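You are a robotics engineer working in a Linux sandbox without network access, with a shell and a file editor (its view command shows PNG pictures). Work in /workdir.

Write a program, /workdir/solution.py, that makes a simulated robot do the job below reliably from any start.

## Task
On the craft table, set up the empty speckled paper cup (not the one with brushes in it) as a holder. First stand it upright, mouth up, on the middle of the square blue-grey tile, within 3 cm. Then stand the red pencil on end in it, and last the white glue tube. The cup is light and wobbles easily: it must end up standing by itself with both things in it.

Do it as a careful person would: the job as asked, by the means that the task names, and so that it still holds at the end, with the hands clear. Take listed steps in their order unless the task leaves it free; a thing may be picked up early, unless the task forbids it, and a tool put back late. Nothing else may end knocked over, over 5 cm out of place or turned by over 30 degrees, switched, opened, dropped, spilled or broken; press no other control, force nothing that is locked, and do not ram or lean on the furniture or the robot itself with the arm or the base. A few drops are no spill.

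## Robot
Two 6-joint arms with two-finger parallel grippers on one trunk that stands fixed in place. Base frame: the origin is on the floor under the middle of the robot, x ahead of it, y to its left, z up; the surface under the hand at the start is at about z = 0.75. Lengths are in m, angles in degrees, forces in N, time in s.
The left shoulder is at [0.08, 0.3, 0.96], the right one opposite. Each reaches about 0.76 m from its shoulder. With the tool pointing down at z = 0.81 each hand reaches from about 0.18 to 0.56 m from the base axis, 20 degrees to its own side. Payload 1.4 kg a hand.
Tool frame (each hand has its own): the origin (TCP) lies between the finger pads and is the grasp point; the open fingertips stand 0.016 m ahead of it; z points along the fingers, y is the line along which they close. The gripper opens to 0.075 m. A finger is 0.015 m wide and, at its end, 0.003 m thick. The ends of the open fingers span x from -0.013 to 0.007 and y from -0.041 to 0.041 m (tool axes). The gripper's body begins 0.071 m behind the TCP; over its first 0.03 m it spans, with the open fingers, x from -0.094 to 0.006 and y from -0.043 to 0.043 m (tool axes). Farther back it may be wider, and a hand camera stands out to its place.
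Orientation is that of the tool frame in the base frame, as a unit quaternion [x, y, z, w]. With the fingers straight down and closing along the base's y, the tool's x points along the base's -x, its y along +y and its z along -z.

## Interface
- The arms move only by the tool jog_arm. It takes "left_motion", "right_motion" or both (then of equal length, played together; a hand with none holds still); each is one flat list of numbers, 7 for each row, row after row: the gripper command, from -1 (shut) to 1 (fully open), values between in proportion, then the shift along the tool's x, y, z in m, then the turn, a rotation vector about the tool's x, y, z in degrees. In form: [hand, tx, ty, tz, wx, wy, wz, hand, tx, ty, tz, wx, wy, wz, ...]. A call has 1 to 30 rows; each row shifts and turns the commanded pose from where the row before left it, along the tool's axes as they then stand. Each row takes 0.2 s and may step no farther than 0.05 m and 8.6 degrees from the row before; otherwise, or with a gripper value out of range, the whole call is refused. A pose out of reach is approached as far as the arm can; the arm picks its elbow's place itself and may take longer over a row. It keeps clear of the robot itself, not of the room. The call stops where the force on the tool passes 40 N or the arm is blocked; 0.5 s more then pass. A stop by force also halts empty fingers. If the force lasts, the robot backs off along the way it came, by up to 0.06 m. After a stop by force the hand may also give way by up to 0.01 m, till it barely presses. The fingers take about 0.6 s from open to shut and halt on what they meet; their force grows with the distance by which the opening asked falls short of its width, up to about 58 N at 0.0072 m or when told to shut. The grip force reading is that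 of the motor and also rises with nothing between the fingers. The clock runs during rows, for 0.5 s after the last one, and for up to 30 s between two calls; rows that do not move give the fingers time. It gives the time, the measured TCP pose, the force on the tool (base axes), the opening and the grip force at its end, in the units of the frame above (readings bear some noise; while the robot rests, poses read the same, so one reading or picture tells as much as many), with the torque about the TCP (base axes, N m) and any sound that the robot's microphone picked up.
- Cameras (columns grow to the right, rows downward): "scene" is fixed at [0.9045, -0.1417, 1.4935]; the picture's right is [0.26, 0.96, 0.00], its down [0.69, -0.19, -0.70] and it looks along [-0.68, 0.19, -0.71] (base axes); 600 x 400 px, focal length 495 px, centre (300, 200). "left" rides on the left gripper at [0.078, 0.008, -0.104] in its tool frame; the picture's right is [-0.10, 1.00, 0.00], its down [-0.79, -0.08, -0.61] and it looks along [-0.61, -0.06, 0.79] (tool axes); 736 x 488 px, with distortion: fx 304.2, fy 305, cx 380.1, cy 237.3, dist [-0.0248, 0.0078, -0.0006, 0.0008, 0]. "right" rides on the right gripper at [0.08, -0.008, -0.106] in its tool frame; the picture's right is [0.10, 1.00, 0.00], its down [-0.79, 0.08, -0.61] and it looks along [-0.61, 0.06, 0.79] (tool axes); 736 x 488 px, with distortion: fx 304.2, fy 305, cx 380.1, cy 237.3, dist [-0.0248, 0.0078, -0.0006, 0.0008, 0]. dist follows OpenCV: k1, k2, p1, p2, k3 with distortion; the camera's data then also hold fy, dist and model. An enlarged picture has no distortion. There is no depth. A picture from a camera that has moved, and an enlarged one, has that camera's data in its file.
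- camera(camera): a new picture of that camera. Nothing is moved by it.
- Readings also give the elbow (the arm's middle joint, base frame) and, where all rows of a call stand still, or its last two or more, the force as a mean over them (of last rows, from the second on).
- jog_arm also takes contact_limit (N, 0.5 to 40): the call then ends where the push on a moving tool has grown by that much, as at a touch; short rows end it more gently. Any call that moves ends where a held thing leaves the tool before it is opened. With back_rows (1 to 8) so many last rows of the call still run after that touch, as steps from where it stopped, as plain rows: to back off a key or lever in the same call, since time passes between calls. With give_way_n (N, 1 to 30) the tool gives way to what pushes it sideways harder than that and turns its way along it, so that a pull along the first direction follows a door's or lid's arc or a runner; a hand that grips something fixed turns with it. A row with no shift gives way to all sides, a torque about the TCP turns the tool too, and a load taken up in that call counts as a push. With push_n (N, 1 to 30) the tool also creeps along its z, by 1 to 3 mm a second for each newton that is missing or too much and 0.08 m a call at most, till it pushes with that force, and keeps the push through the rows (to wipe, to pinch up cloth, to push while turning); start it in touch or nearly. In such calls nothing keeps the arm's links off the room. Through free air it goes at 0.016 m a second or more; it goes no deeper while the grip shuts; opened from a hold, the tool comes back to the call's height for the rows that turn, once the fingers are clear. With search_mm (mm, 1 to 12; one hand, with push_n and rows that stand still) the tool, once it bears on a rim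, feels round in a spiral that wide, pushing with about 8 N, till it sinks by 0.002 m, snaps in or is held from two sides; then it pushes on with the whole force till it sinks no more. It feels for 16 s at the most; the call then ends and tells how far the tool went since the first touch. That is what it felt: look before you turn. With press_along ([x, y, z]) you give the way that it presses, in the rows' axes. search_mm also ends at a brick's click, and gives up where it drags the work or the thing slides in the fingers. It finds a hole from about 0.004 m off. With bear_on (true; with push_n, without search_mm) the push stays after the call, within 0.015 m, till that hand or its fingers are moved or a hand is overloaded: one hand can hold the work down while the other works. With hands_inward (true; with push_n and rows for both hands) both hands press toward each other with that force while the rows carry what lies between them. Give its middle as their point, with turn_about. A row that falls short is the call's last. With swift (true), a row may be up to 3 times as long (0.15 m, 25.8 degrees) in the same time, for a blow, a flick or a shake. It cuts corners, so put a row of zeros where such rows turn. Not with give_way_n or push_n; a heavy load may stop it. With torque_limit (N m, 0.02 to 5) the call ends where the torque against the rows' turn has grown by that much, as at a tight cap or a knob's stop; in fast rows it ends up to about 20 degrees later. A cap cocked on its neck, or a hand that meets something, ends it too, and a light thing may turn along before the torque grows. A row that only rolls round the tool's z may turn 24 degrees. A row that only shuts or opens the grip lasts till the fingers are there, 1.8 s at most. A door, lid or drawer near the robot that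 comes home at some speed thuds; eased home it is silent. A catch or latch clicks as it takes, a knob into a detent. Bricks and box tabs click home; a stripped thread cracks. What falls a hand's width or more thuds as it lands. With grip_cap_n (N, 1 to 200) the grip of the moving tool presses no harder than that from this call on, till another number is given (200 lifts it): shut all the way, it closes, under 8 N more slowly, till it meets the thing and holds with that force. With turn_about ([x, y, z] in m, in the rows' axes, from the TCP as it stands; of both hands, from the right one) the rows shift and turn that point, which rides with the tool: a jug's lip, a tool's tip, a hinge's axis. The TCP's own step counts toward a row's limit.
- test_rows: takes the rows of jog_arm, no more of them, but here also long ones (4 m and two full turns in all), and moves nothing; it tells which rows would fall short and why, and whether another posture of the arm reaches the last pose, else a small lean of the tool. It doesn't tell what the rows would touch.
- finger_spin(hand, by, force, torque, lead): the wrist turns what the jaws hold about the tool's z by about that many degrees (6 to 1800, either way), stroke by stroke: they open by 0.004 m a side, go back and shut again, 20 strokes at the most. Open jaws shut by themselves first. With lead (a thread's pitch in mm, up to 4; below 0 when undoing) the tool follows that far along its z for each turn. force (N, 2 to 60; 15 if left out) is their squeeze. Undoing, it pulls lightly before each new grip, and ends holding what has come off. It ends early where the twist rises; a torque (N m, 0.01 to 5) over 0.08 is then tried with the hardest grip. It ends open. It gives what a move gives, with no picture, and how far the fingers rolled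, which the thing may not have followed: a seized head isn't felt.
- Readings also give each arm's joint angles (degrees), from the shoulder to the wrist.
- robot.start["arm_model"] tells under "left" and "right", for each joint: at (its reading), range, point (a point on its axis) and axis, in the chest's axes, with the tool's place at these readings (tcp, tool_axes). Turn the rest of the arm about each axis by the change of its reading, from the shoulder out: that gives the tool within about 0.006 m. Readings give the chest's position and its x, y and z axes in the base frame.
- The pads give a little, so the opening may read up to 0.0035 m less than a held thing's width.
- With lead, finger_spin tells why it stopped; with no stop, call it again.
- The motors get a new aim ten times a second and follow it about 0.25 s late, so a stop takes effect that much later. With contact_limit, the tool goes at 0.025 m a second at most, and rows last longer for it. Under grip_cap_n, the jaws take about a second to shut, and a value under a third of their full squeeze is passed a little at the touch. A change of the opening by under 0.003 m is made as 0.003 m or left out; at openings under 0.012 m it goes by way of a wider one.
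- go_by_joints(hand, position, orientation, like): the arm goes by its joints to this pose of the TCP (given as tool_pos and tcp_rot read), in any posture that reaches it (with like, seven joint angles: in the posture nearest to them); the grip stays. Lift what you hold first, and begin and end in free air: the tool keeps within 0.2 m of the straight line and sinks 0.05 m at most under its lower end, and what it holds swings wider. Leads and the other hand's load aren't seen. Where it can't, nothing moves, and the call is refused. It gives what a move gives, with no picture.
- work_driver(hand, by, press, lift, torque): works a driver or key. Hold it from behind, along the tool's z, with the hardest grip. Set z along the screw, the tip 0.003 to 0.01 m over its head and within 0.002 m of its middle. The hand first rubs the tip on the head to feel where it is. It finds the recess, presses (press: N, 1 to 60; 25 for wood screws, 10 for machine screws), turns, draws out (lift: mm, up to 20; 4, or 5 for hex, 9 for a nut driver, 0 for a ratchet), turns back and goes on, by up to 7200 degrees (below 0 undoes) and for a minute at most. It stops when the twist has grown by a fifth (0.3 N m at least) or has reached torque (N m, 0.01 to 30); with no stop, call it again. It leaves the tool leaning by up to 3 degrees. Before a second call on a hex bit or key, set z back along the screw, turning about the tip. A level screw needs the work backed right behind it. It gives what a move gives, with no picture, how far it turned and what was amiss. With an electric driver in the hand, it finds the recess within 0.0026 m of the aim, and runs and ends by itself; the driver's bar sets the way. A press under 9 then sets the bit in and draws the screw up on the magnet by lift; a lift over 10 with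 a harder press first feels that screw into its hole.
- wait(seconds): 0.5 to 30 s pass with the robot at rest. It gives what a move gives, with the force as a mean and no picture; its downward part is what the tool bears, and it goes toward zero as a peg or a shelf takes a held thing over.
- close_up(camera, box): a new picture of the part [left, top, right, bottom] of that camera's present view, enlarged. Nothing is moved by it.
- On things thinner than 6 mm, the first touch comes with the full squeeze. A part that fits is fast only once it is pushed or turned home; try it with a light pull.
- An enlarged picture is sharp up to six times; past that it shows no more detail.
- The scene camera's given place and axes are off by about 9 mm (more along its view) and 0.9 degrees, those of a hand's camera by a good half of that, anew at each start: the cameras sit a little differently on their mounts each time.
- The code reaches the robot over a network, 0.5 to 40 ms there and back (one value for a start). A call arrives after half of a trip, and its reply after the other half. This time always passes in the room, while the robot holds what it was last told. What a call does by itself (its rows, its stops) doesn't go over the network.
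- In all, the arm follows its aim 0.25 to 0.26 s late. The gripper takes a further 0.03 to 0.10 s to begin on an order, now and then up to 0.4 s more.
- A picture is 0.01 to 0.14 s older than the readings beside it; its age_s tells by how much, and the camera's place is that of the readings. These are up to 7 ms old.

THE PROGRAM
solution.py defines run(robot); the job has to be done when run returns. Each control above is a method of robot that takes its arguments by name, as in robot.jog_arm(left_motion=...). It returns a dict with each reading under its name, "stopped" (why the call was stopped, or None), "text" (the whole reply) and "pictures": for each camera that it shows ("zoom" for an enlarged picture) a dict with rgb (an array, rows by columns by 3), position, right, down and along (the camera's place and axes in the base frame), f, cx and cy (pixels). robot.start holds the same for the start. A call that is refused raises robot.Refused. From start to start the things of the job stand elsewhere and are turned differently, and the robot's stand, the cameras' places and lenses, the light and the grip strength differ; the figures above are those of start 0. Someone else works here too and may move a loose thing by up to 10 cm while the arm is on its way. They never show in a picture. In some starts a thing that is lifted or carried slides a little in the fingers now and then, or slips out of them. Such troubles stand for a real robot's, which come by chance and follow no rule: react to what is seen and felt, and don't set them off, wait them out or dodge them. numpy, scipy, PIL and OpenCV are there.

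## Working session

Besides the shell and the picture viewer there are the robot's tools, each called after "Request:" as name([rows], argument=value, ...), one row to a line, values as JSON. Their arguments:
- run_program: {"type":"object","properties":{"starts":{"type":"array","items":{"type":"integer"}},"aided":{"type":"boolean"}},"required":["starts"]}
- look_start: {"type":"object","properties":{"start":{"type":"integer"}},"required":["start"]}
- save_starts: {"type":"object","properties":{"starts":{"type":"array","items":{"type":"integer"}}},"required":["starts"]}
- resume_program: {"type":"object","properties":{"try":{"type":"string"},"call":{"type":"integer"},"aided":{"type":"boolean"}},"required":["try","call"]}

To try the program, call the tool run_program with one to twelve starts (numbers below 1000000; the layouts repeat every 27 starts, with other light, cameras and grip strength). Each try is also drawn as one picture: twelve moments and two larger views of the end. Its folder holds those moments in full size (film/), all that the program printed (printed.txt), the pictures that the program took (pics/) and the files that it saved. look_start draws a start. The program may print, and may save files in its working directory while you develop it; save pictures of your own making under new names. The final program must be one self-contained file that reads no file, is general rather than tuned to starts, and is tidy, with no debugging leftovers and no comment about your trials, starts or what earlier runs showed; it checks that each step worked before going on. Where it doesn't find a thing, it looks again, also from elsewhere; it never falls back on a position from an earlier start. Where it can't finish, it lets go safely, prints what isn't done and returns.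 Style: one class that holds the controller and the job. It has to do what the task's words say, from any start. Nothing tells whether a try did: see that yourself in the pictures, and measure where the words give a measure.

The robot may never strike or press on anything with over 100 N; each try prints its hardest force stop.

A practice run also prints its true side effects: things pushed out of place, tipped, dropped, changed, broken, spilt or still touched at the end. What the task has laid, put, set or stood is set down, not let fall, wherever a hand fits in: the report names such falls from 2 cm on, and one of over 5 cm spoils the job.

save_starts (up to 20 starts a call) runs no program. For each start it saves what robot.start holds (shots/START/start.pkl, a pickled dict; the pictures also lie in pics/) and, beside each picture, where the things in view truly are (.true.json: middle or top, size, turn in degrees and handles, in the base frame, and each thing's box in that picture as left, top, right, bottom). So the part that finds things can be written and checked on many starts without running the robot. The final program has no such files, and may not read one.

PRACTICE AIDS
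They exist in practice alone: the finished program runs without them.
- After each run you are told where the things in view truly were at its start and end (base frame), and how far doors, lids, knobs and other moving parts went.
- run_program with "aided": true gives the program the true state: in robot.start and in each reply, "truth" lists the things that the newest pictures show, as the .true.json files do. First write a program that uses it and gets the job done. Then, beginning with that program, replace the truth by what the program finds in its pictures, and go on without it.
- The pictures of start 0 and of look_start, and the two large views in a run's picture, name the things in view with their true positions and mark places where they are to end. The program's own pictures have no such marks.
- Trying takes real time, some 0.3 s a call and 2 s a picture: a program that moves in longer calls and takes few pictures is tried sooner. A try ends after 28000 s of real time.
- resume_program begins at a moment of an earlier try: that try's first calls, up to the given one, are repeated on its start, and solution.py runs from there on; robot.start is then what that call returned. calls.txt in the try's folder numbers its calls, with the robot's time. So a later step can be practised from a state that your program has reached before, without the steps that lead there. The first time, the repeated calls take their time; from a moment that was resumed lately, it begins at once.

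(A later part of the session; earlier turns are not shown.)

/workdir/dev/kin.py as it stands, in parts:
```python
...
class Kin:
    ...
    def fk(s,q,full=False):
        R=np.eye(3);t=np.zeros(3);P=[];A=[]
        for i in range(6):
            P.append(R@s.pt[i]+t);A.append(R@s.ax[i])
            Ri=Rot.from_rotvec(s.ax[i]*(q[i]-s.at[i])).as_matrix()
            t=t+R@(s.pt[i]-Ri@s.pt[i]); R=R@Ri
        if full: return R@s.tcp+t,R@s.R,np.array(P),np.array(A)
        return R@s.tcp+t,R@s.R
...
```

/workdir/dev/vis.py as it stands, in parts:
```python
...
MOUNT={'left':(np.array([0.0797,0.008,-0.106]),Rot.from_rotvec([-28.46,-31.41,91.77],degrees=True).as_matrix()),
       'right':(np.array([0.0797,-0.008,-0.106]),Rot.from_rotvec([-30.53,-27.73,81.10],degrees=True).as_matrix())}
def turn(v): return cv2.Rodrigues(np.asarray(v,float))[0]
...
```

```bash
cd /workdir; cat > dev/cal4.py <<'E'
import sys,pickle; sys.path.insert(0,'dev')
from vis import *
from kin import Kin
from scipy.optimize import minimize
np.set_printoptions(precision=2,suppress=True,linewidth=170)
out=pickle.load(open('dev/cal3.pkl','rb'))
starts={s:pickle.load(open(f'shots/{s}/start.pkl','rb')) for s in [1,12,19,23]}
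D=np.radians(1)
def build(src):
  G=[]
  for s in starts:
    for h in ['left','right']:
        k=Kin(starts[s],h); L=[]; prev=k.at
        for o in out:
            if o['s']!=s or o['h']!=h: continue
            r=o['r']; q=np.radians(np.array(r[h+'_joint angles'])[[0,1,3,4,5,6]]); sg=np.sign(q-prev); prev=q
            if np.sort(o['ok'])[1]<15 or o['ok'].min()<6 or np.abs(o['d'][:3]).max()>0.04: continue
            p,R,P,A=k.fk(q,True); Rt=Rot.from_quat(r[h+'_tcp_rot']).as_matrix(); pt=np.array(r[h+'_tool_pos'])
            d=o['d'].copy()
            if src!='cam':
                if src=='fk': pt,Rt=p,R
                cp=pt+Rt@MOUNT[h][0]; cR=Rt@MOUNT[h][1]
                d=np.r_[o['cp']+d[:3]-cp,Rot.from_matrix(turn(d[3:])@o['cR']@cR.T).as_rotvec()]
            J=np.vstack([np.cross(A,o['cp']-P).T,A.T]); M=np.zeros((6,6)); M[:3,:3]=Rt; M[3:,3:]=Rt
            pts=[(P[1]+P[2])/2,(P[2]+P[3])/2,P[4],p+R@[-0.044,0,-0.11]]; ms=[1.4,1.0,0.8,0.9]; first=[1,2,3,5]
            tau=np.array([sum(m*np.cross(x-P[i],[0,0,-9.81])@A[i] for x,m,f in zip(pts,ms,first) if f>=i) for i in range(6)])
            L.append(NS(J=J,M=M,tau=tau,sg=sg,d=d,C=np.linalg.inv(o['H']+np.eye(6)),q=q,Rt=Rt,g=Rt.T@[0,0,-1.],cp=o['cp'],pt=pt))
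        G.append(L)
  return G
def nll(G,feat,sq,sp,ret=False):
    tot=0;X=[]
    for L in G:
        A=np.vstack([feat(o) for o in L]); y=np.concatenate([o.d for o in L]); S=A@A.T
        for i,o in enumerate(L): S[6*i:6*i+6,6*i:6*i+6]+=o.C*sp**2+(o.J*(sq*D)**2)@o.J.T+np.diag([.0004**2]*3+[(.05*D)**2]*3)
        c=np.linalg.cholesky(S); z=np.linalg.solve(c,y); tot+=.5*z@z+np.log(np.diag(c)).sum(); X.append(A.T@np.linalg.solve(S,y))
    return (tot,np.array(X)) if ret else tot
base=lambda o:[o.J*1.5*D,o.M*np.r_[[.005]*3,[1.5*D]*3]]
F={'base':lambda o:np.hstack(base(o)),
 'sag':lambda o:np.hstack(base(o)+[(o.J*o.tau)[:,1:5]*D*[.2,.2,1,1]]),
 'sag+signtau':lambda o:np.hstack(base(o)+[(o.J*o.tau)[:,1:5]*D*[.2,.2,1,1],(o.J*np.tanh(o.tau/.05))[:,3:5]*D*.5]),
 'sag+dir':lambda o:np.hstack(base(o)+[(o.J*o.tau)[:,1:5]*D*[.2,.2,1,1],(o.J*o.sg)*D*.3]),
 'sag+scale':lambda o:np.hstack(base(o)+[(o.J*o.tau)[:,1:5]*D*[.2,.2,1,1],(o.J*(o.q-np.radians([20,20,90,40,90,0])))*D*1]),
 'sag+base':lambda o:np.hstack(base(o)+[(o.J*o.tau)[:,1:5]*D*[.2,.2,1,1],np.eye(6)[:,:3]*.003,np.vstack([np.cross(np.eye(3),o.cp-[.06,0,.92]).T,np.eye(3)])*D*.5]),
}
if __name__=='__main__':
  for src in ['cam','tool','fk']:
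    G=build(src)
    for n,f in F.items():
        if src!='cam' and n!='sag': continue
        r=minimize(lambda x:nll(G,f,np.exp(x[:6]),np.exp(x[6])),np.r_[[-1.5]*6,0],method='L-BFGS-B',options=dict(maxiter=12))
        print(src,n,round(r.fun,1),np.exp(r.x))
        if src=='cam' and n in('sag+dir','sag+signtau'): print(nll(G,f,np.exp(r.x[:6]),np.exp(r.x[6]),True)[1])
E
time OMP_NUM_THREADS=1 python3 dev/cal4.py
```

```text
cam base -4350.4 [0.19 0.34 0.03 0.17 0.23 0.2  1.41]
cam sag -4418.4 [0.17 0.14 0.01 0.13 0.17 0.17 1.56]
cam sag+signtau -4423.2 [0.18 0.15 0.01 0.13 0.14 0.18 1.55]
[[ 0.36 -2.46  1.04 -1.92  0.02  0.2   0.35 -0.29 -1.55 -0.09  0.14 -0.17  0.92  0.68  0.34  0.89 -0.61  0.36]
 [ 0.16 -1.47  0.53 -1.21 -0.32 -1.57  0.45 -0.44  0.62  0.1  -0.4  -1.27  0.66  0.33  0.13 -0.31 -0.4   0.51]
 [-0.42 -0.82 -0.08 -0.02 -0.89 -0.61  0.62  0.2  -0.97  0.19  0.23  0.54  0.5   0.03  0.67  0.04  0.57  0.  ]
 [-0.96 -1.73  0.98 -0.57 -2.14  0.71  1.9   0.21 -0.96 -0.01 -0.38  0.46  0.78  0.12  0.3  -0.39 -0.19  0.45]
 [ 0.43 -1.79  1.17 -1.24  0.15 -0.28  0.27 -0.39 -1.16 -0.47  0.25  0.57  0.65 -0.06  0.38 -0.43 -0.26  0.18]
 [-1.03  4.06 -1.52  4.54  0.04 -0.62 -0.88 -0.04 -0.44 -0.21  0.45 -0.01 -1.24 -2.56  0.87 -0.4   1.51 -1.2 ]
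 [ 0.61 -1.95  0.94 -1.48  0.77  1.65  1.31 -0.99 -2.78 -0.02 -0.06 -0.9   0.59  0.41  0.19  1.01 -0.28  0.17]
 [-0.27 -0.82  0.24 -0.38 -0.76  0.57 -0.78 -0.49  1.33  0.28  0.02  0.92  0.44  0.11  0.37 -0.01  0.08  0.13]]
cam sag+dir -4384.4 [0.14 0.15 0.01 0.13 0.2  0.14 1.53]
[[ 0.41 -2.37  0.88 -2.24  0.06  0.23  0.36 -0.32 -1.79 -0.1   0.18 -0.16  0.89  0.96  0.29  1.31 -0.41  0.09  0.09  0.32 -0.07 -0.16]
 [ 0.16 -1.46  0.45 -1.26 -0.34 -1.56  0.45 -0.42  0.54  0.11 -0.37 -1.28  0.7   0.38 -0.03  0.77 -0.12  0.13  0.28  0.01  0.02  0.08]
 [-0.35 -0.71 -0.17  0.17 -0.9  -0.61  0.61  0.17 -1.13  0.16  0.22  0.52  0.49  0.11  0.59  0.26 -0.66  0.06  0.11 -0.09 -0.08 -0.3 ]
 [-0.95 -1.47  0.89 -0.71 -2.16  0.7   1.87  0.25 -1.14  0.03 -0.34  0.47  0.61  0.28  0.24  0.43 -0.16  0.35  0.01  0.09 -0.    0.08]
 [ 0.45 -1.51  1.06 -1.3   0.16 -0.27  0.28 -0.4  -1.3  -0.49  0.27  0.57  0.48  0.08  0.2  -0.09 -0.33  0.15 -0.21 -0.23 -0.04  0.08]
 [-1.02  3.9  -1.76  4.89  0.08 -0.63 -0.7   0.04 -0.2  -0.25  0.25 -0.08 -1.03 -2.53  1.57 -2.59 -0.87 -0.62 -0.43  0.44 -0.54 -0.96]
 [ 0.63 -1.84  0.89 -1.58  0.82  1.65  1.33 -0.97 -2.79 -0.01 -0.05 -0.92  0.48  0.52  0.1   1.15  0.01 -0.15 -0.27 -0.07  0.01  0.2 ]
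 [-0.28 -0.67  0.02 -0.22 -0.78  0.59 -0.71 -0.46  1.31  0.32 -0.    0.89  0.41  0.17  0.3   0.43 -0.29  0.21  0.21 -0.02 -0.    0.05]]
cam sag+scale -4428.4 [0.11 0.1  0.01 0.12 0.14 0.25 1.54]
cam sag+base -4928.9 [0.1  0.02 0.01 0.02 0.01 0.01 0.84]
tool sag -4416.3 [0.17 0.14 0.02 0.14 0.17 0.16 1.58]
fk sag -4417.3 [0.16 0.12 0.02 0.14 0.17 0.15 1.6 ]
real	0m5.061s
user	0m5.008s
sys	0m0.032s
```

```bash
cd /workdir; cat > dev/cal5.py <<'E'
from cal4 import *
def feats(o):
    return np.hstack([o.J*D,o.M*np.r_[[.001]*3,[D]*3],(o.J*o.tau)[:,1:5]*D,np.eye(6)[:,:3]*.001,np.vstack([np.cross(np.eye(3),o.cp-[.06,.3*np.sign(o.sh),.92]).T,np.eye(3)])*D,(o.J*np.tanh(o.tau/.05))[:,3:5]*D,(o.J*o.sg)[:,[0,5]]*D])
names='q1 q2 q3 q4 q5 q6 mx my mz rx ry rz s2 s3 s4 s5 bx by bz brx bry brz t4 t5 d1 d6'.split()
x0=np.array([1.5]*6+[5]*3+[1.5]*3+[.2,.2,1,1]+[3]*3+[.5]*3+[.3]*4)
for src in ['cam','tool']:
    G=build(src)
    for i,L in enumerate(G):
        for o in L: o.sh=1 if i%2==0 else -1; o.F=feats(o)
    s=x0.copy()
    for it in range(25):
        X=nll(G,lambda o:o.F*s,np.ones(6)*.05,.85,True)[1]*s
        # posterior variances
        V=[]
        for L in G:
            H=np.eye(len(s))
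            for o in L: H+=(o.F*s).T@np.linalg.inv(o.C*.72+(o.J*(.05*D)**2)@o.J.T+np.diag([.0004**2]*3+[(.05*D)**2]*3))@(o.F*s)
            V.append(np.diag(np.linalg.inv(H))*s*s)
        s=np.sqrt((X**2+np.array(V)).mean(0))
    print(src,nll(G,lambda o:o.F*s,np.ones(6)*.05,.85))
    for j,n in enumerate(names): print(n,round(s[j],2),X[:,j])
    if src=='cam': continue
E
cd dev; sed -i "s#'dev/cal3.pkl'#'/workdir/dev/cal3.pkl'#; s#f'shots/#f'/workdir/shots/#" cal4.py; OMP_NUM_THREADS=1 python3 cal5.py
```

```text
cam -5083.02549084203
q1 0.35 [-0.13 -0.09 -0.24 -0.48 -0.02  0.41  0.09 -0.15]
q2 0.44 [-0.1   0.48 -0.21  0.58  0.35  0.3  -0.12  0.31]
q3 0.26 [-0.06 -0.23 -0.21 -0.05  0.36 -0.16  0.06 -0.22]
q4 2.98 [-2.81 -2.08  0.41 -1.01 -1.85  6.93 -2.28 -0.69]
q5 1.53 [-0.3  -0.56 -1.88 -3.53 -0.24  0.41  0.87 -1.13]
q6 2.15 [ 0.09 -3.64 -1.13  2.17 -0.42  0.76  3.94  0.25]
mx 3.87 [ 1.23  0.48  3.35  6.9   1.86 -0.17  5.55 -4.84]
my 0.89 [ 0.02  0.03 -0.01  0.09 -0.4   0.03 -0.48 -0.71]
mz 7.27 [ -7.61   4.29  -6.13  -3.26  -5.17  -3.79 -13.91   7.45]
rx 0.27 [ 0.13  0.14  0.35 -0.05 -0.4  -0.05  0.16  0.44]
ry 0.24 [ 0.24 -0.31  0.36 -0.2   0.16 -0.06 -0.08  0.21]
rz 1.03 [-0.02 -0.94  0.29  0.18  1.19 -0.01  0.45  2.12]
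s2 0.03 [0.03 0.03 0.03 0.03 0.02 0.01 0.02 0.03]
s3 0.02 [-0.   -0.01 -0.   -0.    0.   -0.    0.   -0.  ]
s4 0.39 [0.3  0.26 0.4  0.37 0.31 0.52 0.26 0.46]
s5 0.46 [ 0.15  0.01  0.24  0.19 -0.13  0.59  0.51  0.08]
bx 12.74 [-12.57  -8.43   0.89  -5.25  -6.73  29.34 -11.01  -3.03]
by 3.93 [-1.13 -1.34  1.36 -8.81 -2.78 -4.56 -0.98 -2.63]
bz 1.59 [ 0.94  0.55 -0.88 -0.32  2.35 -1.16  0.37  0.3 ]
brx 0.54 [ 0.75  0.21  0.64 -0.03  0.6   0.73  0.49  0.25]
bry 0.76 [-0.7  -0.66 -0.6  -1.07 -1.05  0.07 -0.78 -0.49]
brz 0.33 [ 0.11 -0.08  0.21 -0.41  0.02  0.35 -0.08 -0.13]
t4 0.16 [ 0.03 -0.01  0.04 -0.    0.    0.02  0.02  0.08]
t5 0.11 [0.06 0.14 0.07 0.14 0.09 0.07 0.05 0.09]
d1 0.12 [-0.11 -0.12 -0.14 -0.13 -0.11 -0.07 -0.12 -0.11]
d6 0.02 [ 0.   -0.01 -0.   -0.02  0.   -0.01  0.   -0.01]
tool -5077.472659877805
q1 0.34 [-0.11 -0.09 -0.25 -0.47 -0.    0.39  0.09 -0.14]
q2 0.38 [-0.07  0.43 -0.11  0.47  0.27  0.27 -0.06  0.21]
q3 0.28 [-0.1  -0.23 -0.27 -0.07  0.33 -0.13  0.07 -0.29]
q4 2.96 [-2.83 -2.07  0.47 -0.9  -1.83  6.88 -2.37 -0.55]
q5 1.53 [-0.28 -0.58 -1.98 -3.52 -0.17  0.4   0.9  -1.02]
q6 2.13 [ 0.21 -3.48 -1.06  2.26 -0.34  0.74  3.96  0.35]
mx 3.76 [ 1.04  0.29  3.17  6.82  1.86 -0.28  5.05 -4.98]
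my 0.94 [-0.03  0.07 -0.04  0.16 -0.45  0.06 -0.56 -0.75]
mz 7.36 [ -8.08   4.29  -6.39  -3.23  -5.26  -3.85 -13.95   7.31]
rx 0.28 [ 0.11  0.15  0.33 -0.05 -0.43 -0.1   0.2   0.45]
ry 0.25 [ 0.28 -0.34  0.37 -0.22  0.18 -0.09 -0.06  0.18]
rz 1.05 [ 0.08 -1.07  0.36  0.09  1.21 -0.06  0.53  2.08]
s2 0.03 [0.03 0.03 0.02 0.03 0.02 0.01 0.03 0.03]
s3 0.02 [-0.   -0.01 -0.   -0.   -0.   -0.    0.   -0.  ]
s4 0.4 [0.32 0.29 0.39 0.39 0.34 0.52 0.29 0.44]
s5 0.47 [ 0.02  0.14  0.29  0.22 -0.04  0.65  0.45  0.08]
bx 12.63 [-12.52  -8.67   0.56  -4.31  -6.6   29.02 -11.28  -2.83]
by 3.97 [-1.36 -0.26  0.95 -7.77 -1.92 -5.95 -0.6  -4.32]
bz 1.55 [ 0.81  0.31 -0.91 -0.3   2.23 -1.22  0.11 -0.58]
brx 0.54 [ 0.75  0.22  0.61 -0.13  0.67  0.79  0.36  0.18]
bry 0.74 [-0.72 -0.68 -0.59 -0.96 -0.99  0.12 -0.87 -0.44]
brz 0.32 [ 0.09 -0.08  0.22 -0.41  0.    0.34 -0.08 -0.12]
t4 0.14 [ 0.02 -0.    0.03 -0.    0.    0.02  0.02  0.05]
t5 0.11 [0.06 0.12 0.09 0.14 0.06 0.06 0.05 0.1 ]
d1 0.12 [-0.12 -0.11 -0.14 -0.12 -0.1  -0.07 -0.13 -0.11]
d6 0.02 [ 0.01 -0.01  0.   -0.02 -0.   -0.01  0.   -0.01]
```

```bash
cd /workdir/dev; cat > cal6.py <<'E'
from cal4 import *
def ard(G,s,names,show=True):
    s=np.array(s,float)
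    for it in range(25):
        X=nll(G,lambda o:o.F*s,np.ones(6)*.05,.85,True)[1]*s
        V=[]
        for L in G:
            H=np.eye(len(s))
            for o in L: H+=(o.F*s).T@np.linalg.inv(o.C*.72+(o.J*(.05*D)**2)@o.J.T+np.diag([.0004**2]*3+[(.05*D)**2]*3))@(o.F*s)
            V.append(np.diag(np.linalg.inv(H))*s*s)
        s=np.sqrt((X**2+np.array(V)).mean(0))
    print(nll(G,lambda o:o.F*s,np.ones(6)*.05,.85))
    if show:
        for j,n in enumerate(names): print(n,round(s[j],2),X[:,j])
G=build('tool')
names='q1 q2 q3 q4 q5 q6 mx my mz rx ry rz s2 s3 s4 s5 bx by bz brx bry brz d1'.split()
x0=[1.5]*6+[5]*3+[1.5]*3+[.2,.2,1,1]+[3]*3+[.5]*3+[.3]
for mode in ['ref','rot']:
    for i,L in enumerate(G):
        k=Kin(starts[1],['left','right'][i%2]); p,R,P,A=k.fk(k.at,True); J0=np.vstack([np.cross(A,p-P).T,0*A.T])
        for o in L:
            if mode=='ref': J=o.J-J0*[0,0,0,1,1,1]
            else:
                J=o.J.copy(); J[:3,3:]=np.cross(o.J[3:,3:].T,o.cp-o.pt).T
            o.F=np.hstack([J*D,o.M*np.r_[[.001]*3,[D]*3],(o.J*o.tau)[:,1:5]*D,np.eye(6)[:,:3]*.001,np.vstack([np.cross(np.eye(3),o.cp-[.42,0,.756]).T,np.eye(3)])*D,(o.J*o.sg)[:,[0]]*D])
    ard(G,x0,names,mode=='ref')
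E
OMP_NUM_THREADS=1 python3 cal6.py
```

```text
-5093.259839574843
q1 0.25 [-0.2  -0.23 -0.17 -0.37 -0.11  0.21  0.1  -0.28]
q2 0.21 [ 0.    0.18 -0.06  0.22  0.11 -0.05 -0.06  0.03]
q3 0.3 [-0.14 -0.27 -0.37 -0.18  0.31 -0.14  0.03 -0.33]
q4 3.04 [-2.88 -1.91  0.53 -0.69 -1.87  7.22 -2.32 -0.36]
q5 1.53 [-0.24 -0.59 -1.94 -3.55 -0.16  0.35  0.92 -1.02]
q6 2.11 [ 0.24 -3.44 -1.07  2.17 -0.5   0.94  3.8   0.64]
mx 3.79 [ 1.21  0.09  3.07  6.59  2.4  -0.85  4.97 -5.21]
my 1.22 [ 0.09 -0.04 -0.16  0.43 -0.69 -0.24 -0.92 -1.49]
mz 7.6 [ -7.78   2.84  -6.77  -4.78  -4.55  -6.79 -14.53   6.23]
rx 0.27 [ 0.11  0.15  0.33 -0.06 -0.42 -0.09  0.19  0.45]
ry 0.24 [ 0.26 -0.29  0.4  -0.17  0.13 -0.02 -0.04  0.22]
rz 0.98 [ 0.11 -1.11  0.31  0.23  1.08 -0.25  0.36  1.76]
s2 0.03 [0.03 0.04 0.02 0.03 0.02 0.01 0.02 0.03]
s3 0.02 [-0.   -0.01 -0.   -0.01 -0.   -0.    0.   -0.01]
s4 0.33 [0.32 0.18 0.36 0.25 0.33 0.36 0.24 0.36]
s5 0.43 [ 0.15  0.3   0.35  0.32 -0.13  0.46  0.42  0.17]
bx 2.26 [ 1.07  0.9   0.99  3.62  2.27 -3.34  0.3  -0.15]
by 0.56 [ 0.11 -0.17 -0.07  0.19  0.01 -0.32 -0.06 -0.24]
bz 1.89 [-0.48  1.21 -0.77  0.75  2.16  2.85  0.81  0.55]
brx 0.57 [ 0.77  0.13  0.63 -0.27  0.85  0.73  0.4   0.13]
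bry 0.61 [-0.65 -0.55 -0.54 -0.77 -0.66  0.14 -0.82 -0.36]
brz 0.3 [ 0.    0.04  0.26 -0.49 -0.07  0.51 -0.07 -0.01]
d1 0.12 [-0.13 -0.11 -0.14 -0.13 -0.11 -0.06 -0.13 -0.1 ]
-4618.067869826946
```

```bash
cd /workdir; ls -la . dev runs; cat dev/kin.py; cat dev/vis.py; cat solution.py
```

```text
.:
total 32
drwxr-xr-x  7 agent agent 4096 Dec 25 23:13 .
drwxr-xr-x 22 root  root  4096 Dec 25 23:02 ..
drwxr-xr-x  2 agent agent 4096 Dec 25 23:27 dev
drwxr-xr-x  2 agent agent 4096 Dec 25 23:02 pics
drwxr-xr-x  9 agent agent 4096 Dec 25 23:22 runs
drwxr-xr-x 42 agent agent 4096 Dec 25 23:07 shots
-rw-r--r--  1 agent agent  758 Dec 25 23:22 solution.py
drwxr-xr-x  3 agent agent 4096 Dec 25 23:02 start0

dev:
total 7224
drwxr-xr-x 2 agent agent    4096 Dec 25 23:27 .
drwxr-xr-x 7 agent agent    4096 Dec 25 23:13 ..
-rw-r--r-- 1 agent agent    1893 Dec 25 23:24 a.py
-rw-r--r-- 1 agent agent  385422 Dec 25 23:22 cal1.pkl
-rw-r--r-- 1 agent agent     776 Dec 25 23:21 cal1.py
-rw-r--r-- 1 agent agent    2079 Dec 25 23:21 cal2.py
-rw-r--r-- 1 agent agent  439594 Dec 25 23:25 cal3.pkl
-rw-r--r-- 1 agent agent    1225 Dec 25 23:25 cal3.py
-rw-r--r-- 1 agent agent    3137 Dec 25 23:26 cal4.py
-rw-r--r-- 1 agent agent    1129 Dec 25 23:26 cal5.py
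-rw-r--r-- 1 agent agent    1288 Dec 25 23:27 cal6.py
-rw-r--r-- 1 agent agent    2104 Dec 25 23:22 cam.py
-rw-r--r-- 1 agent agent    1594 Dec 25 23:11 kin.py
-rw-r--r-- 1 agent agent  616291 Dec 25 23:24 m0.png
-rw-r--r-- 1 agent agent 2595088 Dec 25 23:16 m1.png
-rw-r--r-- 1 agent agent 3283731 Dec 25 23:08 m2.png
-rw-r--r-- 1 agent agent     308 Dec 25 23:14 mm.py
-rw-r--r-- 1 agent agent     714 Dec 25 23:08 mont.py
-rw-r--r-- 1 agent agent     729 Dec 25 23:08 truth.py
-rw-r--r-- 1 agent agent    4693 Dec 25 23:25 vis.py

runs:
total 36
drwxr-xr-x 9 agent agent 4096 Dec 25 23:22 .
drwxr-xr-x 7 agent agent 4096 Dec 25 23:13 ..
drwxr-xr-x 4 agent agent 4096 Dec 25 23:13 003_start1
drwxr-xr-x 4 agent agent 4096 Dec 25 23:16 004_start1
drwxr-xr-x 4 agent agent 4096 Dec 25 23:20 005_start1
drwxr-xr-x 4 agent agent 4096 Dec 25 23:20 005_start12
drwxr-xr-x 4 agent agent 4096 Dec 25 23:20 005_start19
drwxr-xr-x 4 agent agent 4096 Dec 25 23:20 005_start23
drwxr-xr-x 4 agent agent 4096 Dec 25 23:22 006_start1
import numpy as np, pickle
from scipy.spatial.transform import Rotation as Rot
from scipy.optimize import least_squares
class Kin:
    def __init__(s,start,hand):
        m=start['arm_model'][hand]; u=[0,1,3,4,5,6]
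        s.at=np.radians(np.array(m['at'])[u]); s.rng=np.radians(np.array(m['range'])[u])
        c=np.array(start['chest position'])
        s.pt=np.array(m['point'])[u]+c; s.ax=np.array(m['axis'])[u]; s.ax/=np.linalg.norm(s.ax,axis=1)[:,None]
        s.tcp=np.array(m['tcp'])+c; s.R=np.array(m['tool_axes']).T
        s.R=Rot.from_matrix(s.R).as_matrix()
    def fk(s,q,full=False):
        R=np.eye(3);t=np.zeros(3);P=[];A=[]
        for i in range(6):
            P.append(R@s.pt[i]+t);A.append(R@s.ax[i])
            Ri=Rot.from_rotvec(s.ax[i]*(q[i]-s.at[i])).as_matrix()
            t=t+R@(s.pt[i]-Ri@s.pt[i]); R=R@Ri
        if full: return R@s.tcp+t,R@s.R,np.array(P),np.array(A)
        return R@s.tcp+t,R@s.R
    def ik(s,p,R,q0=None):
        q=(s.at if q0 is None else q0).copy()
        for it in range(80):
            pp,RR,P,A=s.fk(q,True)
            e=np.r_[p-pp,0.2*Rot.from_matrix(R@RR.T).as_rotvec()]
            if np.linalg.norm(e)<2e-4: break
            J=np.vstack([np.cross(A,pp-P).T,0.2*A.T])
            dq=np.linalg.solve(J.T@J+2e-4*np.eye(6),J.T@e)
            dq*=min(1,0.3/np.abs(dq).max())
            q=np.clip(q+dq,s.rng[:,0],s.rng[:,1])
        return q,np.linalg.norm(e)
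def pose(head,tilt,roll=0):
    return (Rot.from_euler('z',head,degrees=True)*Rot.from_euler('y',180-tilt,degrees=True)*Rot.from_euler('z',roll,degrees=True)).as_matrix()
import numpy as np, cv2
from types import SimpleNamespace as NS
from scipy.spatial.transform import Rotation as Rot
from scipy.optimize import least_squares
from scipy import ndimage as ndi
TABLE=0.75; TILE=0.15; TILE_TOP=0.756
MOUNT={'left':(np.array([0.0797,0.008,-0.106]),Rot.from_rotvec([-28.46,-31.41,91.77],degrees=True).as_matrix()),
       'right':(np.array([0.0797,-0.008,-0.106]),Rot.from_rotvec([-30.53,-27.73,81.10],degrees=True).as_matrix())}
def turn(v): return cv2.Rodrigues(np.asarray(v,float))[0]
def unit(v): return v/(np.linalg.norm(v,axis=-1,keepdims=True)+1e-12)
def make_view(pic):
    K=np.array([[pic['f'],0,pic['cx']],[0,pic.get('fy',pic['f']),pic['cy']],[0,0,1.]])
    rgb=pic['rgb']
    if pic.get('dist') is not None: rgb=cv2.undistort(rgb,K,np.array(pic['dist'],float))
    lg=np.log(cv2.GaussianBlur(rgb.astype(np.float32),(0,0),0.8)+12)
    return NS(p=np.array(pic['position'],float),R=Rot.from_matrix(np.array([pic['right'],pic['down'],pic['along']]).T).as_matrix(),K=K,rgb=rgb,
      light=lg.mean(2),blue=cv2.GaussianBlur(lg[...,2]-lg[...,0],(0,0),0.7),red=lg[...,0]-lg[...,1],free=(rgb.max(2)>0).astype(np.float32))
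def project(v,X,d=None):
    p,R=(v.p,v.R) if d is None else (v.p+d[:3],turn(d[3:])@v.R)
    c=(np.asarray(X)-p)@R
    return c[...,:2]/np.maximum(c[...,2:],1e-3)*[v.K[0,0],v.K[1,1]]+v.K[:2,2]
def sample(im,uv):
    return ndi.map_coordinates(im,[uv[...,1],uv[...,0]],order=1,mode='constant',cval=np.nan)
OUTER=np.array([[0.016,0.0025],[0.005,0.004],[0,0.005],[-0.013,0.009],[-0.025,0.014],[-0.037,0.019],[-0.048,0.023],[-0.056,0.024]])
INNER=np.array([[-0.002,0.016],[-0.012,0.009],[-0.019,0.003],[-0.024,-0.005],[-0.029,-0.013],[-0.034,-0.02],[-0.039,-0.028]])
def finger_poly(w,sg,OUTER=OUTER,INNER=INNER):
    return np.array([[0.007,sg*(w/2+t),z] for z,t in OUTER[::-1]]+[[0.007,sg*w/2,0.016]]+[[x,sg*w/2,z] for x,z in INNER])
def tile_outline(x,eye):
    a=x[2]+np.repeat(np.arange(4),24)*np.pi/2
    out=np.c_[np.cos(a),np.sin(a),0*a]; along=np.c_[-np.sin(a),np.cos(a),0*a]
    P=np.r_[x[:2],TILE_TOP]+out*TILE/2+along*np.tile(np.linspace(-.068,.068,24),4)[:,None]
    return P,along,out
def normals(v,P,T,O,d=None):
    uv=project(v,P,d); t=unit(project(v,P+1e-3*T,d)-uv); n=np.c_[t[:,1],-t[:,0]]
    return uv,n*np.sign(((project(v,P+1e-3*O,d)-uv)*n).sum(1))[:,None]
def peaks(g,o):
    g=np.nan_to_num(g,nan=0); k=g.argmax(1); return o[k],g.max(1),(k>0)&(k<len(o)-1)
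def tile_edges(v,x,rad,d=None):
    P,T,O=tile_outline(x,v.p); uv,n=normals(v,P,T,O,d)
    side=np.maximum(((project(v,P-[0,0,TILE_TOP-TABLE],d)-uv)*n).sum(1),0)[:,None,None]
    o=np.arange(-rad,rad+.01,.25); q=uv[:,None]+o[None,:,None]*n[:,None]; n1=n[:,None]
    blue=sample(v.blue,q-1.2*n1)-sample(v.blue,q+(side+1.2)*n1)
    sharp=sample(v.blue,q+(side-1.2)*n1)-sample(v.blue,q+(side+1.2)*n1)
    step=sample(v.light,q-n1)-sample(v.light,q+n1)
    near=side[...,0]>1.5
    g=np.where(near,np.clip(blue,-1,.2)+.5*np.clip(sharp,-.1,.1)+.5*np.clip(np.abs(step),0,.4)*(blue>.02),np.clip(blue,-1,.4)+.3*np.abs(step)*(blue>.02))
    g=g*(sample(v.free,q)>.99)
    g=ndi.uniform_filter1d(np.nan_to_num(g).reshape(4,24,-1),3,axis=1).reshape(96,-1)
    off,s,ok=peaks(g,o)
    return ok&(s>0.05),uv+off[:,None]*n,n,near[:,0]
def top_view(v,im,centre,half,step,z):
    g=np.arange(-half,half+step/2,step); X,Y=np.meshgrid(centre[0]+g,centre[1]+g,indexing='ij')
    uv=project(v,np.stack([X,Y,np.full_like(X,z)],-1)).astype(np.float32)
    return cv2.remap(im,uv[...,0],uv[...,1],cv2.INTER_LINEAR,borderValue=0),cv2.remap(v.free,uv[...,0],uv[...,1],cv2.INTER_LINEAR,borderValue=0)>.99,g
def search_tile(v,centre,half,yaws):
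    st=0.003
    b,ok,g=top_view(v,v.blue,centre,half+0.12,st,TILE_TOP); l=top_view(v,v.light,centre,half+0.12,st,TILE_TOP)[0]
    cloth=ok&(l>np.percentile(l[ok],50)); b=np.clip((b-np.median(b[cloth]))/0.12,0,1)*ok*(l>np.median(l[cloth])-1.0)
    k=np.arange(-.123,.124,st); X,Y=np.meshgrid(k,k,indexing='ij'); best=(-9,)
    for a in yaws:
        r=np.maximum(np.abs(X*np.cos(a)+Y*np.sin(a)),np.abs(-X*np.sin(a)+Y*np.cos(a)))-TILE/2
        i=(r<0)&(r>-.018); e=(r>0.002)&(r<.014)
        s=cv2.filter2D(b.astype(np.float32),-1,(i/i.sum()-e/e.sum()).astype(np.float32),borderType=cv2.BORDER_CONSTANT)
        j=np.unravel_index(s.argmax(),s.shape)
        if s[j]>best[0]: best=(s[j],np.array([centre[0]+g[j[0]],centre[1]+g[j[1]],a]))
    return best
def hide_hand(v,h,w):
    t=NS(p=MOUNT[h][0],R=MOUNT[h][1],K=v.K); m=np.zeros(v.free.shape,np.uint8)
    for sg in (-1,1): cv2.fillPoly(m,[project(t,finger_poly(w,sg)).astype(np.int32)],1)
    m[335:]=1
    v.free=v.free*(1-cv2.dilate(m,cv2.getStructuringElement(cv2.MORPH_ELLIPSE,(31,31))))
import numpy as np, pickle
from scipy.spatial.transform import Rotation as Rot
def pose(head,tilt,roll=0):
    return (Rot.from_euler('z',head,degrees=True)*Rot.from_euler('y',180-tilt,degrees=True)*Rot.from_euler('z',roll,degrees=True))
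def run(robot):
    seen={}
    for h,p,R in [('left',[0.39,0.3,0.95],pose(0,10)),('left',[0.54,0.06,0.92],pose(-30,40)),('left',[0.45,0.05,0.9],pose(-30,15)),('left',[0.39,0.3,0.95],pose(0,10)),('right',[0.5,-0.1,0.92],pose(20,30))]:
        robot.go_by_joints(hand=h,position=p,orientation=R.as_quat().tolist())
        for t in robot.camera(camera=h)['truth']: seen[t['name']]=t
    for t in robot.close_up(camera='scene',box=[200,200,500,400])['truth']: seen[t['name']]=t
    pickle.dump(seen,open('seen.pkl','wb'))
```

```bash
cd /workdir; cat dev/cal3.py; cat dev/cal6.py; cat dev/truth.py dev/mont.py dev/mm.py; cat shots/0/pics/*scene.true.json | head -c 3000
```

```text
import sys,pickle; sys.path.insert(0,'dev')
from vis import *
np.set_printoptions(precision=1,suppress=True,linewidth=170)
out=[]
for s in [1,12,19,23]:
  log,T,start=pickle.load(open(f'runs/005_start{s}/log.pkl','rb'))
  x=np.r_[T['work tile']['top'][:2],0]
  for i,(h,r,pic) in enumerate(log):
    v=make_view(pic); hide_hand(v,h,0.075)
    sc,x1=search_tile(v,x,0.08,np.radians(np.arange(-12,13,4)))
    # shift camera so that the found pose is the true one
    Rz=turn([0,0,-x1[2]]); d=np.r_[np.r_[x[:2],0]+Rz@(v.p-np.r_[x1[:2],0])-v.p,0,0,-x1[2]]
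    P=tile_outline(x,v.p)[0]
    for rad in [14,10,6,3,2]:
        ok,tg,n,near=tile_edges(v,x,rad,d)
        fn=lambda d:np.r_[((project(v,P,d)-tg)*n).sum(1)[ok],d[:3]*rad/.05,d[3:]*rad/.2]
        R=least_squares(fn,d,loss='cauchy',f_scale=rad/5); d=R.x
    res=R.fun[:-6]; J=np.array([(fn(d+e*1e-5)-fn(d))[:-6]/1e-5 for e in np.eye(6)]).T
    g=np.abs(res)<1; H=J[g].T@J[g]
    cnt=np.zeros(96); cnt[ok]=g
    o=dict(s=s,i=i,h=h,r=r,d=d,H=H,ok=cnt.reshape(4,-1).sum(1),cp=v.p,cR=v.R); out.append(o)
    if s==12 or o['ok'].min()<8: print(s,i,h[0],round(float(sc),2),d[:3]*1e3,np.degrees(d[3:]),o['ok'],round(np.std(res[g]),2))
pickle.dump(out,open('dev/cal3.pkl','wb'))
from cal4 import *
def ard(G,s,names,show=True):
    s=np.array(s,float)
    for it in range(25):
        X=nll(G,lambda o:o.F*s,np.ones(6)*.05,.85,True)[1]*s
        V=[]
        for L in G:
            H=np.eye(len(s))
            for o in L: H+=(o.F*s).T@np.linalg.inv(o.C*.72+(o.J*(.05*D)**2)@o.J.T+np.diag([.0004**2]*3+[(.05*D)**2]*3))@(o.F*s)
            V.append(np.diag(np.linalg.inv(H))*s*s)
        s=np.sqrt((X**2+np.array(V)).mean(0))
    print(nll(G,lambda o:o.F*s,np.ones(6)*.05,.85))
    if show:
        for j,n in enumerate(names): print(n,round(s[j],2),X[:,j])
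G=build('tool')
names='q1 q2 q3 q4 q5 q6 mx my mz rx ry rz s2 s3 s4 s5 bx by bz brx bry brz d1'.split()
x0=[1.5]*6+[5]*3+[1.5]*3+[.2,.2,1,1]+[3]*3+[.5]*3+[.3]
for mode in ['ref','rot']:
    for i,L in enumerate(G):
        k=Kin(starts[1],['left','right'][i%2]); p,R,P,A=k.fk(k.at,True); J0=np.vstack([np.cross(A,p-P).T,0*A.T])
        for o in L:
            if mode=='ref': J=o.J-J0*[0,0,0,1,1,1]
            else:
                J=o.J.copy(); J[:3,3:]=np.cross(o.J[3:,3:].T,o.cp-o.pt).T
            o.F=np.hstack([J*D,o.M*np.r_[[.001]*3,[D]*3],(o.J*o.tau)[:,1:5]*D,np.eye(6)[:,:3]*.001,np.vstack([np.cross(np.eye(3),o.cp-[.42,0,.756]).T,np.eye(3)])*D,(o.J*o.sg)[:,[0]]*D])
    ard(G,x0,names,mode=='ref')
import json,glob
def truth(s):
    T={}
    for c in ['scene','left','right']:
        for t in json.load(open(f'/workdir/shots/{s}/pics/000_{c}.true.json'))['things']:
            T.setdefault(t['name'],t)
    return T
if __name__=='__main__':
    names=set()
    for s in range(40):
        T=truth(s); names|=set(T)
        o=f'{s:2d} '
        for n in ['paper cup','work tile','pencil','glue tube']:
            t=T.get(n)
            if t: o+=f"| {n[:3]} {t.get('centre',t.get('top'))} y{t['yaw']:.0f} t{t.get('tilt','')} "
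            else: o+='| none '
        print(o)
    print(names)
    for s in range(40):
        T=truth(s); print(s,[T[n]['size'] for n in ['paper cup','work tile','pencil','glue tube'] if n in T])
import sys, cv2, numpy as np
def mont(ims, cols, labels=None):
    h=max(i.shape[0] for i in ims); w=max(i.shape[1] for i in ims)
    rows=(len(ims)+cols-1)//cols
    M=np.zeros((rows*h,cols*w,3),np.uint8)
    for k,i in enumerate(ims):
        r,c=divmod(k,cols); M[r*h:r*h+i.shape[0],c*w:c*w+i.shape[1]]=i
        if labels: cv2.putText(M,str(labels[k]),(c*w+5,r*h+20),0,0.7,(0,255,255),2)
    return M
if __name__=='__main__':
    import pickle
    for g in range(3):
        ims=[];L=[]
        for s in range(g*9,g*9+9):
            d=pickle.load(open(f'shots/{s}/start.pkl','rb'))
            ims.append(d['pictures']['scene']['rgb'][:,:,::-1]);L.append(s)
        cv2.imwrite(f'dev/m{g}.png',mont(ims,3,L))
import sys,cv2
sys.path.insert(0,'/workdir/dev')
from mont import mont
out=sys.argv[1]; cols=int(sys.argv[2]); sc=float(sys.argv[3]); fs=sys.argv[4:]
ims=[cv2.resize(cv2.imread(f),None,fx=sc,fy=sc,interpolation=cv2.INTER_AREA) for f in fs]
cv2.imwrite(out,mont(ims,cols,[f.split('/')[-1][:-4] for f in fs]))
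{"time_s": 0.0, "things": [{"name": "paper cup", "centre": [0.552, 0.018, 0.806], "size": [0.083, 0.083, 0.113], "yaw": -90.0, "tilt": 0, "foot_top_z": [0.75, 0.863], "box": [312, 291, 371, 370]}, {"name": "work tile", "top": [0.305, 0.085, 0.756], "size": [0.14, 0.14], "yaw": 94.0}, {"name": "pencil", "centre": [0.509, 0.137, 0.754], "size": [0.172, 0.008, 0.008], "yaw": 155.0, "tilt": 0, "foot_top_z": [0.75, 0.758], "box": [392, 271, 398, 359]}, {"name": "glue tube", "centre": [0.391, -0.147, 0.756], "size": [0.024, 0.017, 0.112], "yaw": -86.0, "tilt": 86, "foot_top_z": [0.743, 0.769], "box": [210, 268, 231, 312]}, {"name": "clay cat charm", "centre": [0.41, -0.29, 0.757], "size": [0.067, 0.063, 0.007], "yaw": -90.0, "tilt": 0, "foot_top_z": [0.754, 0.761], "box": [119, 305, 161, 341]}, {"name": "charm clasp", "centre": [0.407, -0.287, 0.752], "moves": "turns", "axis": [0.54, -0.84, 0.0], "pivot": [0.409, -0.273, 0.752], "now": 0.0, "shut_open": [0.0, 360.0]}, {"name": "unpainted heart", "centre": [0.384, 0.3, 0.754], "size": [0.04, 0.034, 0.007], "yaw": -80.0, "tilt": 0, "foot_top_z": [0.75, 0.757], "box": [439, 234, 459, 250]}, {"name": "yellow swivel ring", "centre": [0.405, -0.267, 0.752], "moves": "turns", "axis": [0.0, 0.0, 1.0], "pivot": [0.408, -0.259, 0.752], "now": -0.0, "shut_open": [-100.0, 100.0]}, {"name": "unpainted heart", "centre": [0.399, 0.366, 0.754], "size": [0.04, 0.034, 0.007], "yaw": -125.0, "tilt": 0, "foot_top_z": [0.75, 0.757], "box": [470, 232, 491, 248]}, {"name": "bear key charm", "centre": [0.396, -0.217, 0.754], "size": [0.051, 0.038, 0.008], "yaw": -90.0, "tilt": 0, "foot_top_z": [0.75, 0.758], "box": [169, 294, 199, 317]}, {"name": "mobile phone", "centre": [0.327, -0.349, 0.755], "size": [0.076, 0.152, 0.01], "yaw": -83.0, "tilt": 0,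 "foot_top_z": [0.75, 0.76], "box": [83, 288, 133, 330]}, {"name": "unpainted bear", "centre": [0.321, 0.26, 0.754], "size": [0.045, 0.037, 0.007], "yaw": -75.0, "tilt": 0, "foot_top_z": [0.75, 0.757], "box": [404, 213, 428, 232]}, {"name": "phone side button", "centre": [0.362, -0.384, 0.755], "handles": [[0.362, -0.385, 0.755]], "moves": "slides", "axis": [-0.12, 0.99, 0.0], "now": -0.0, "shut_open": [0.0, 0.001]}, {"name": "unpainted bear", "centre": [0.301, 0.33, 0.754], "size": [0.045, 0.037, 0.007], "yaw": -110.0, "tilt": 0, "foot_top_z": [0.75, 0.757], "box": [430, 201, 453, 216]}, {"name": "case snap tab", "centre": [0.52, -0.202, 0.817], "handles": [[0.52, -0.205, 0.821]], "moves": "turns", "axis": [-0.97, 0.25, 0.0], "pivot": [0.522, -0.197, 0.812], "now": -0.0, "shut_open": [0.0, 25.0], "box": [191, 343, 200, 353]}, {"name": "findings case", "centre": [0.516, -0.289, 0.758], "size": [0.105, 0.069, 0.017], "yaw": -15.0, "tilt": 0, "foot_top_z": [0.75, 0.767], "box": [115, 343, 172, 400]}]}
```

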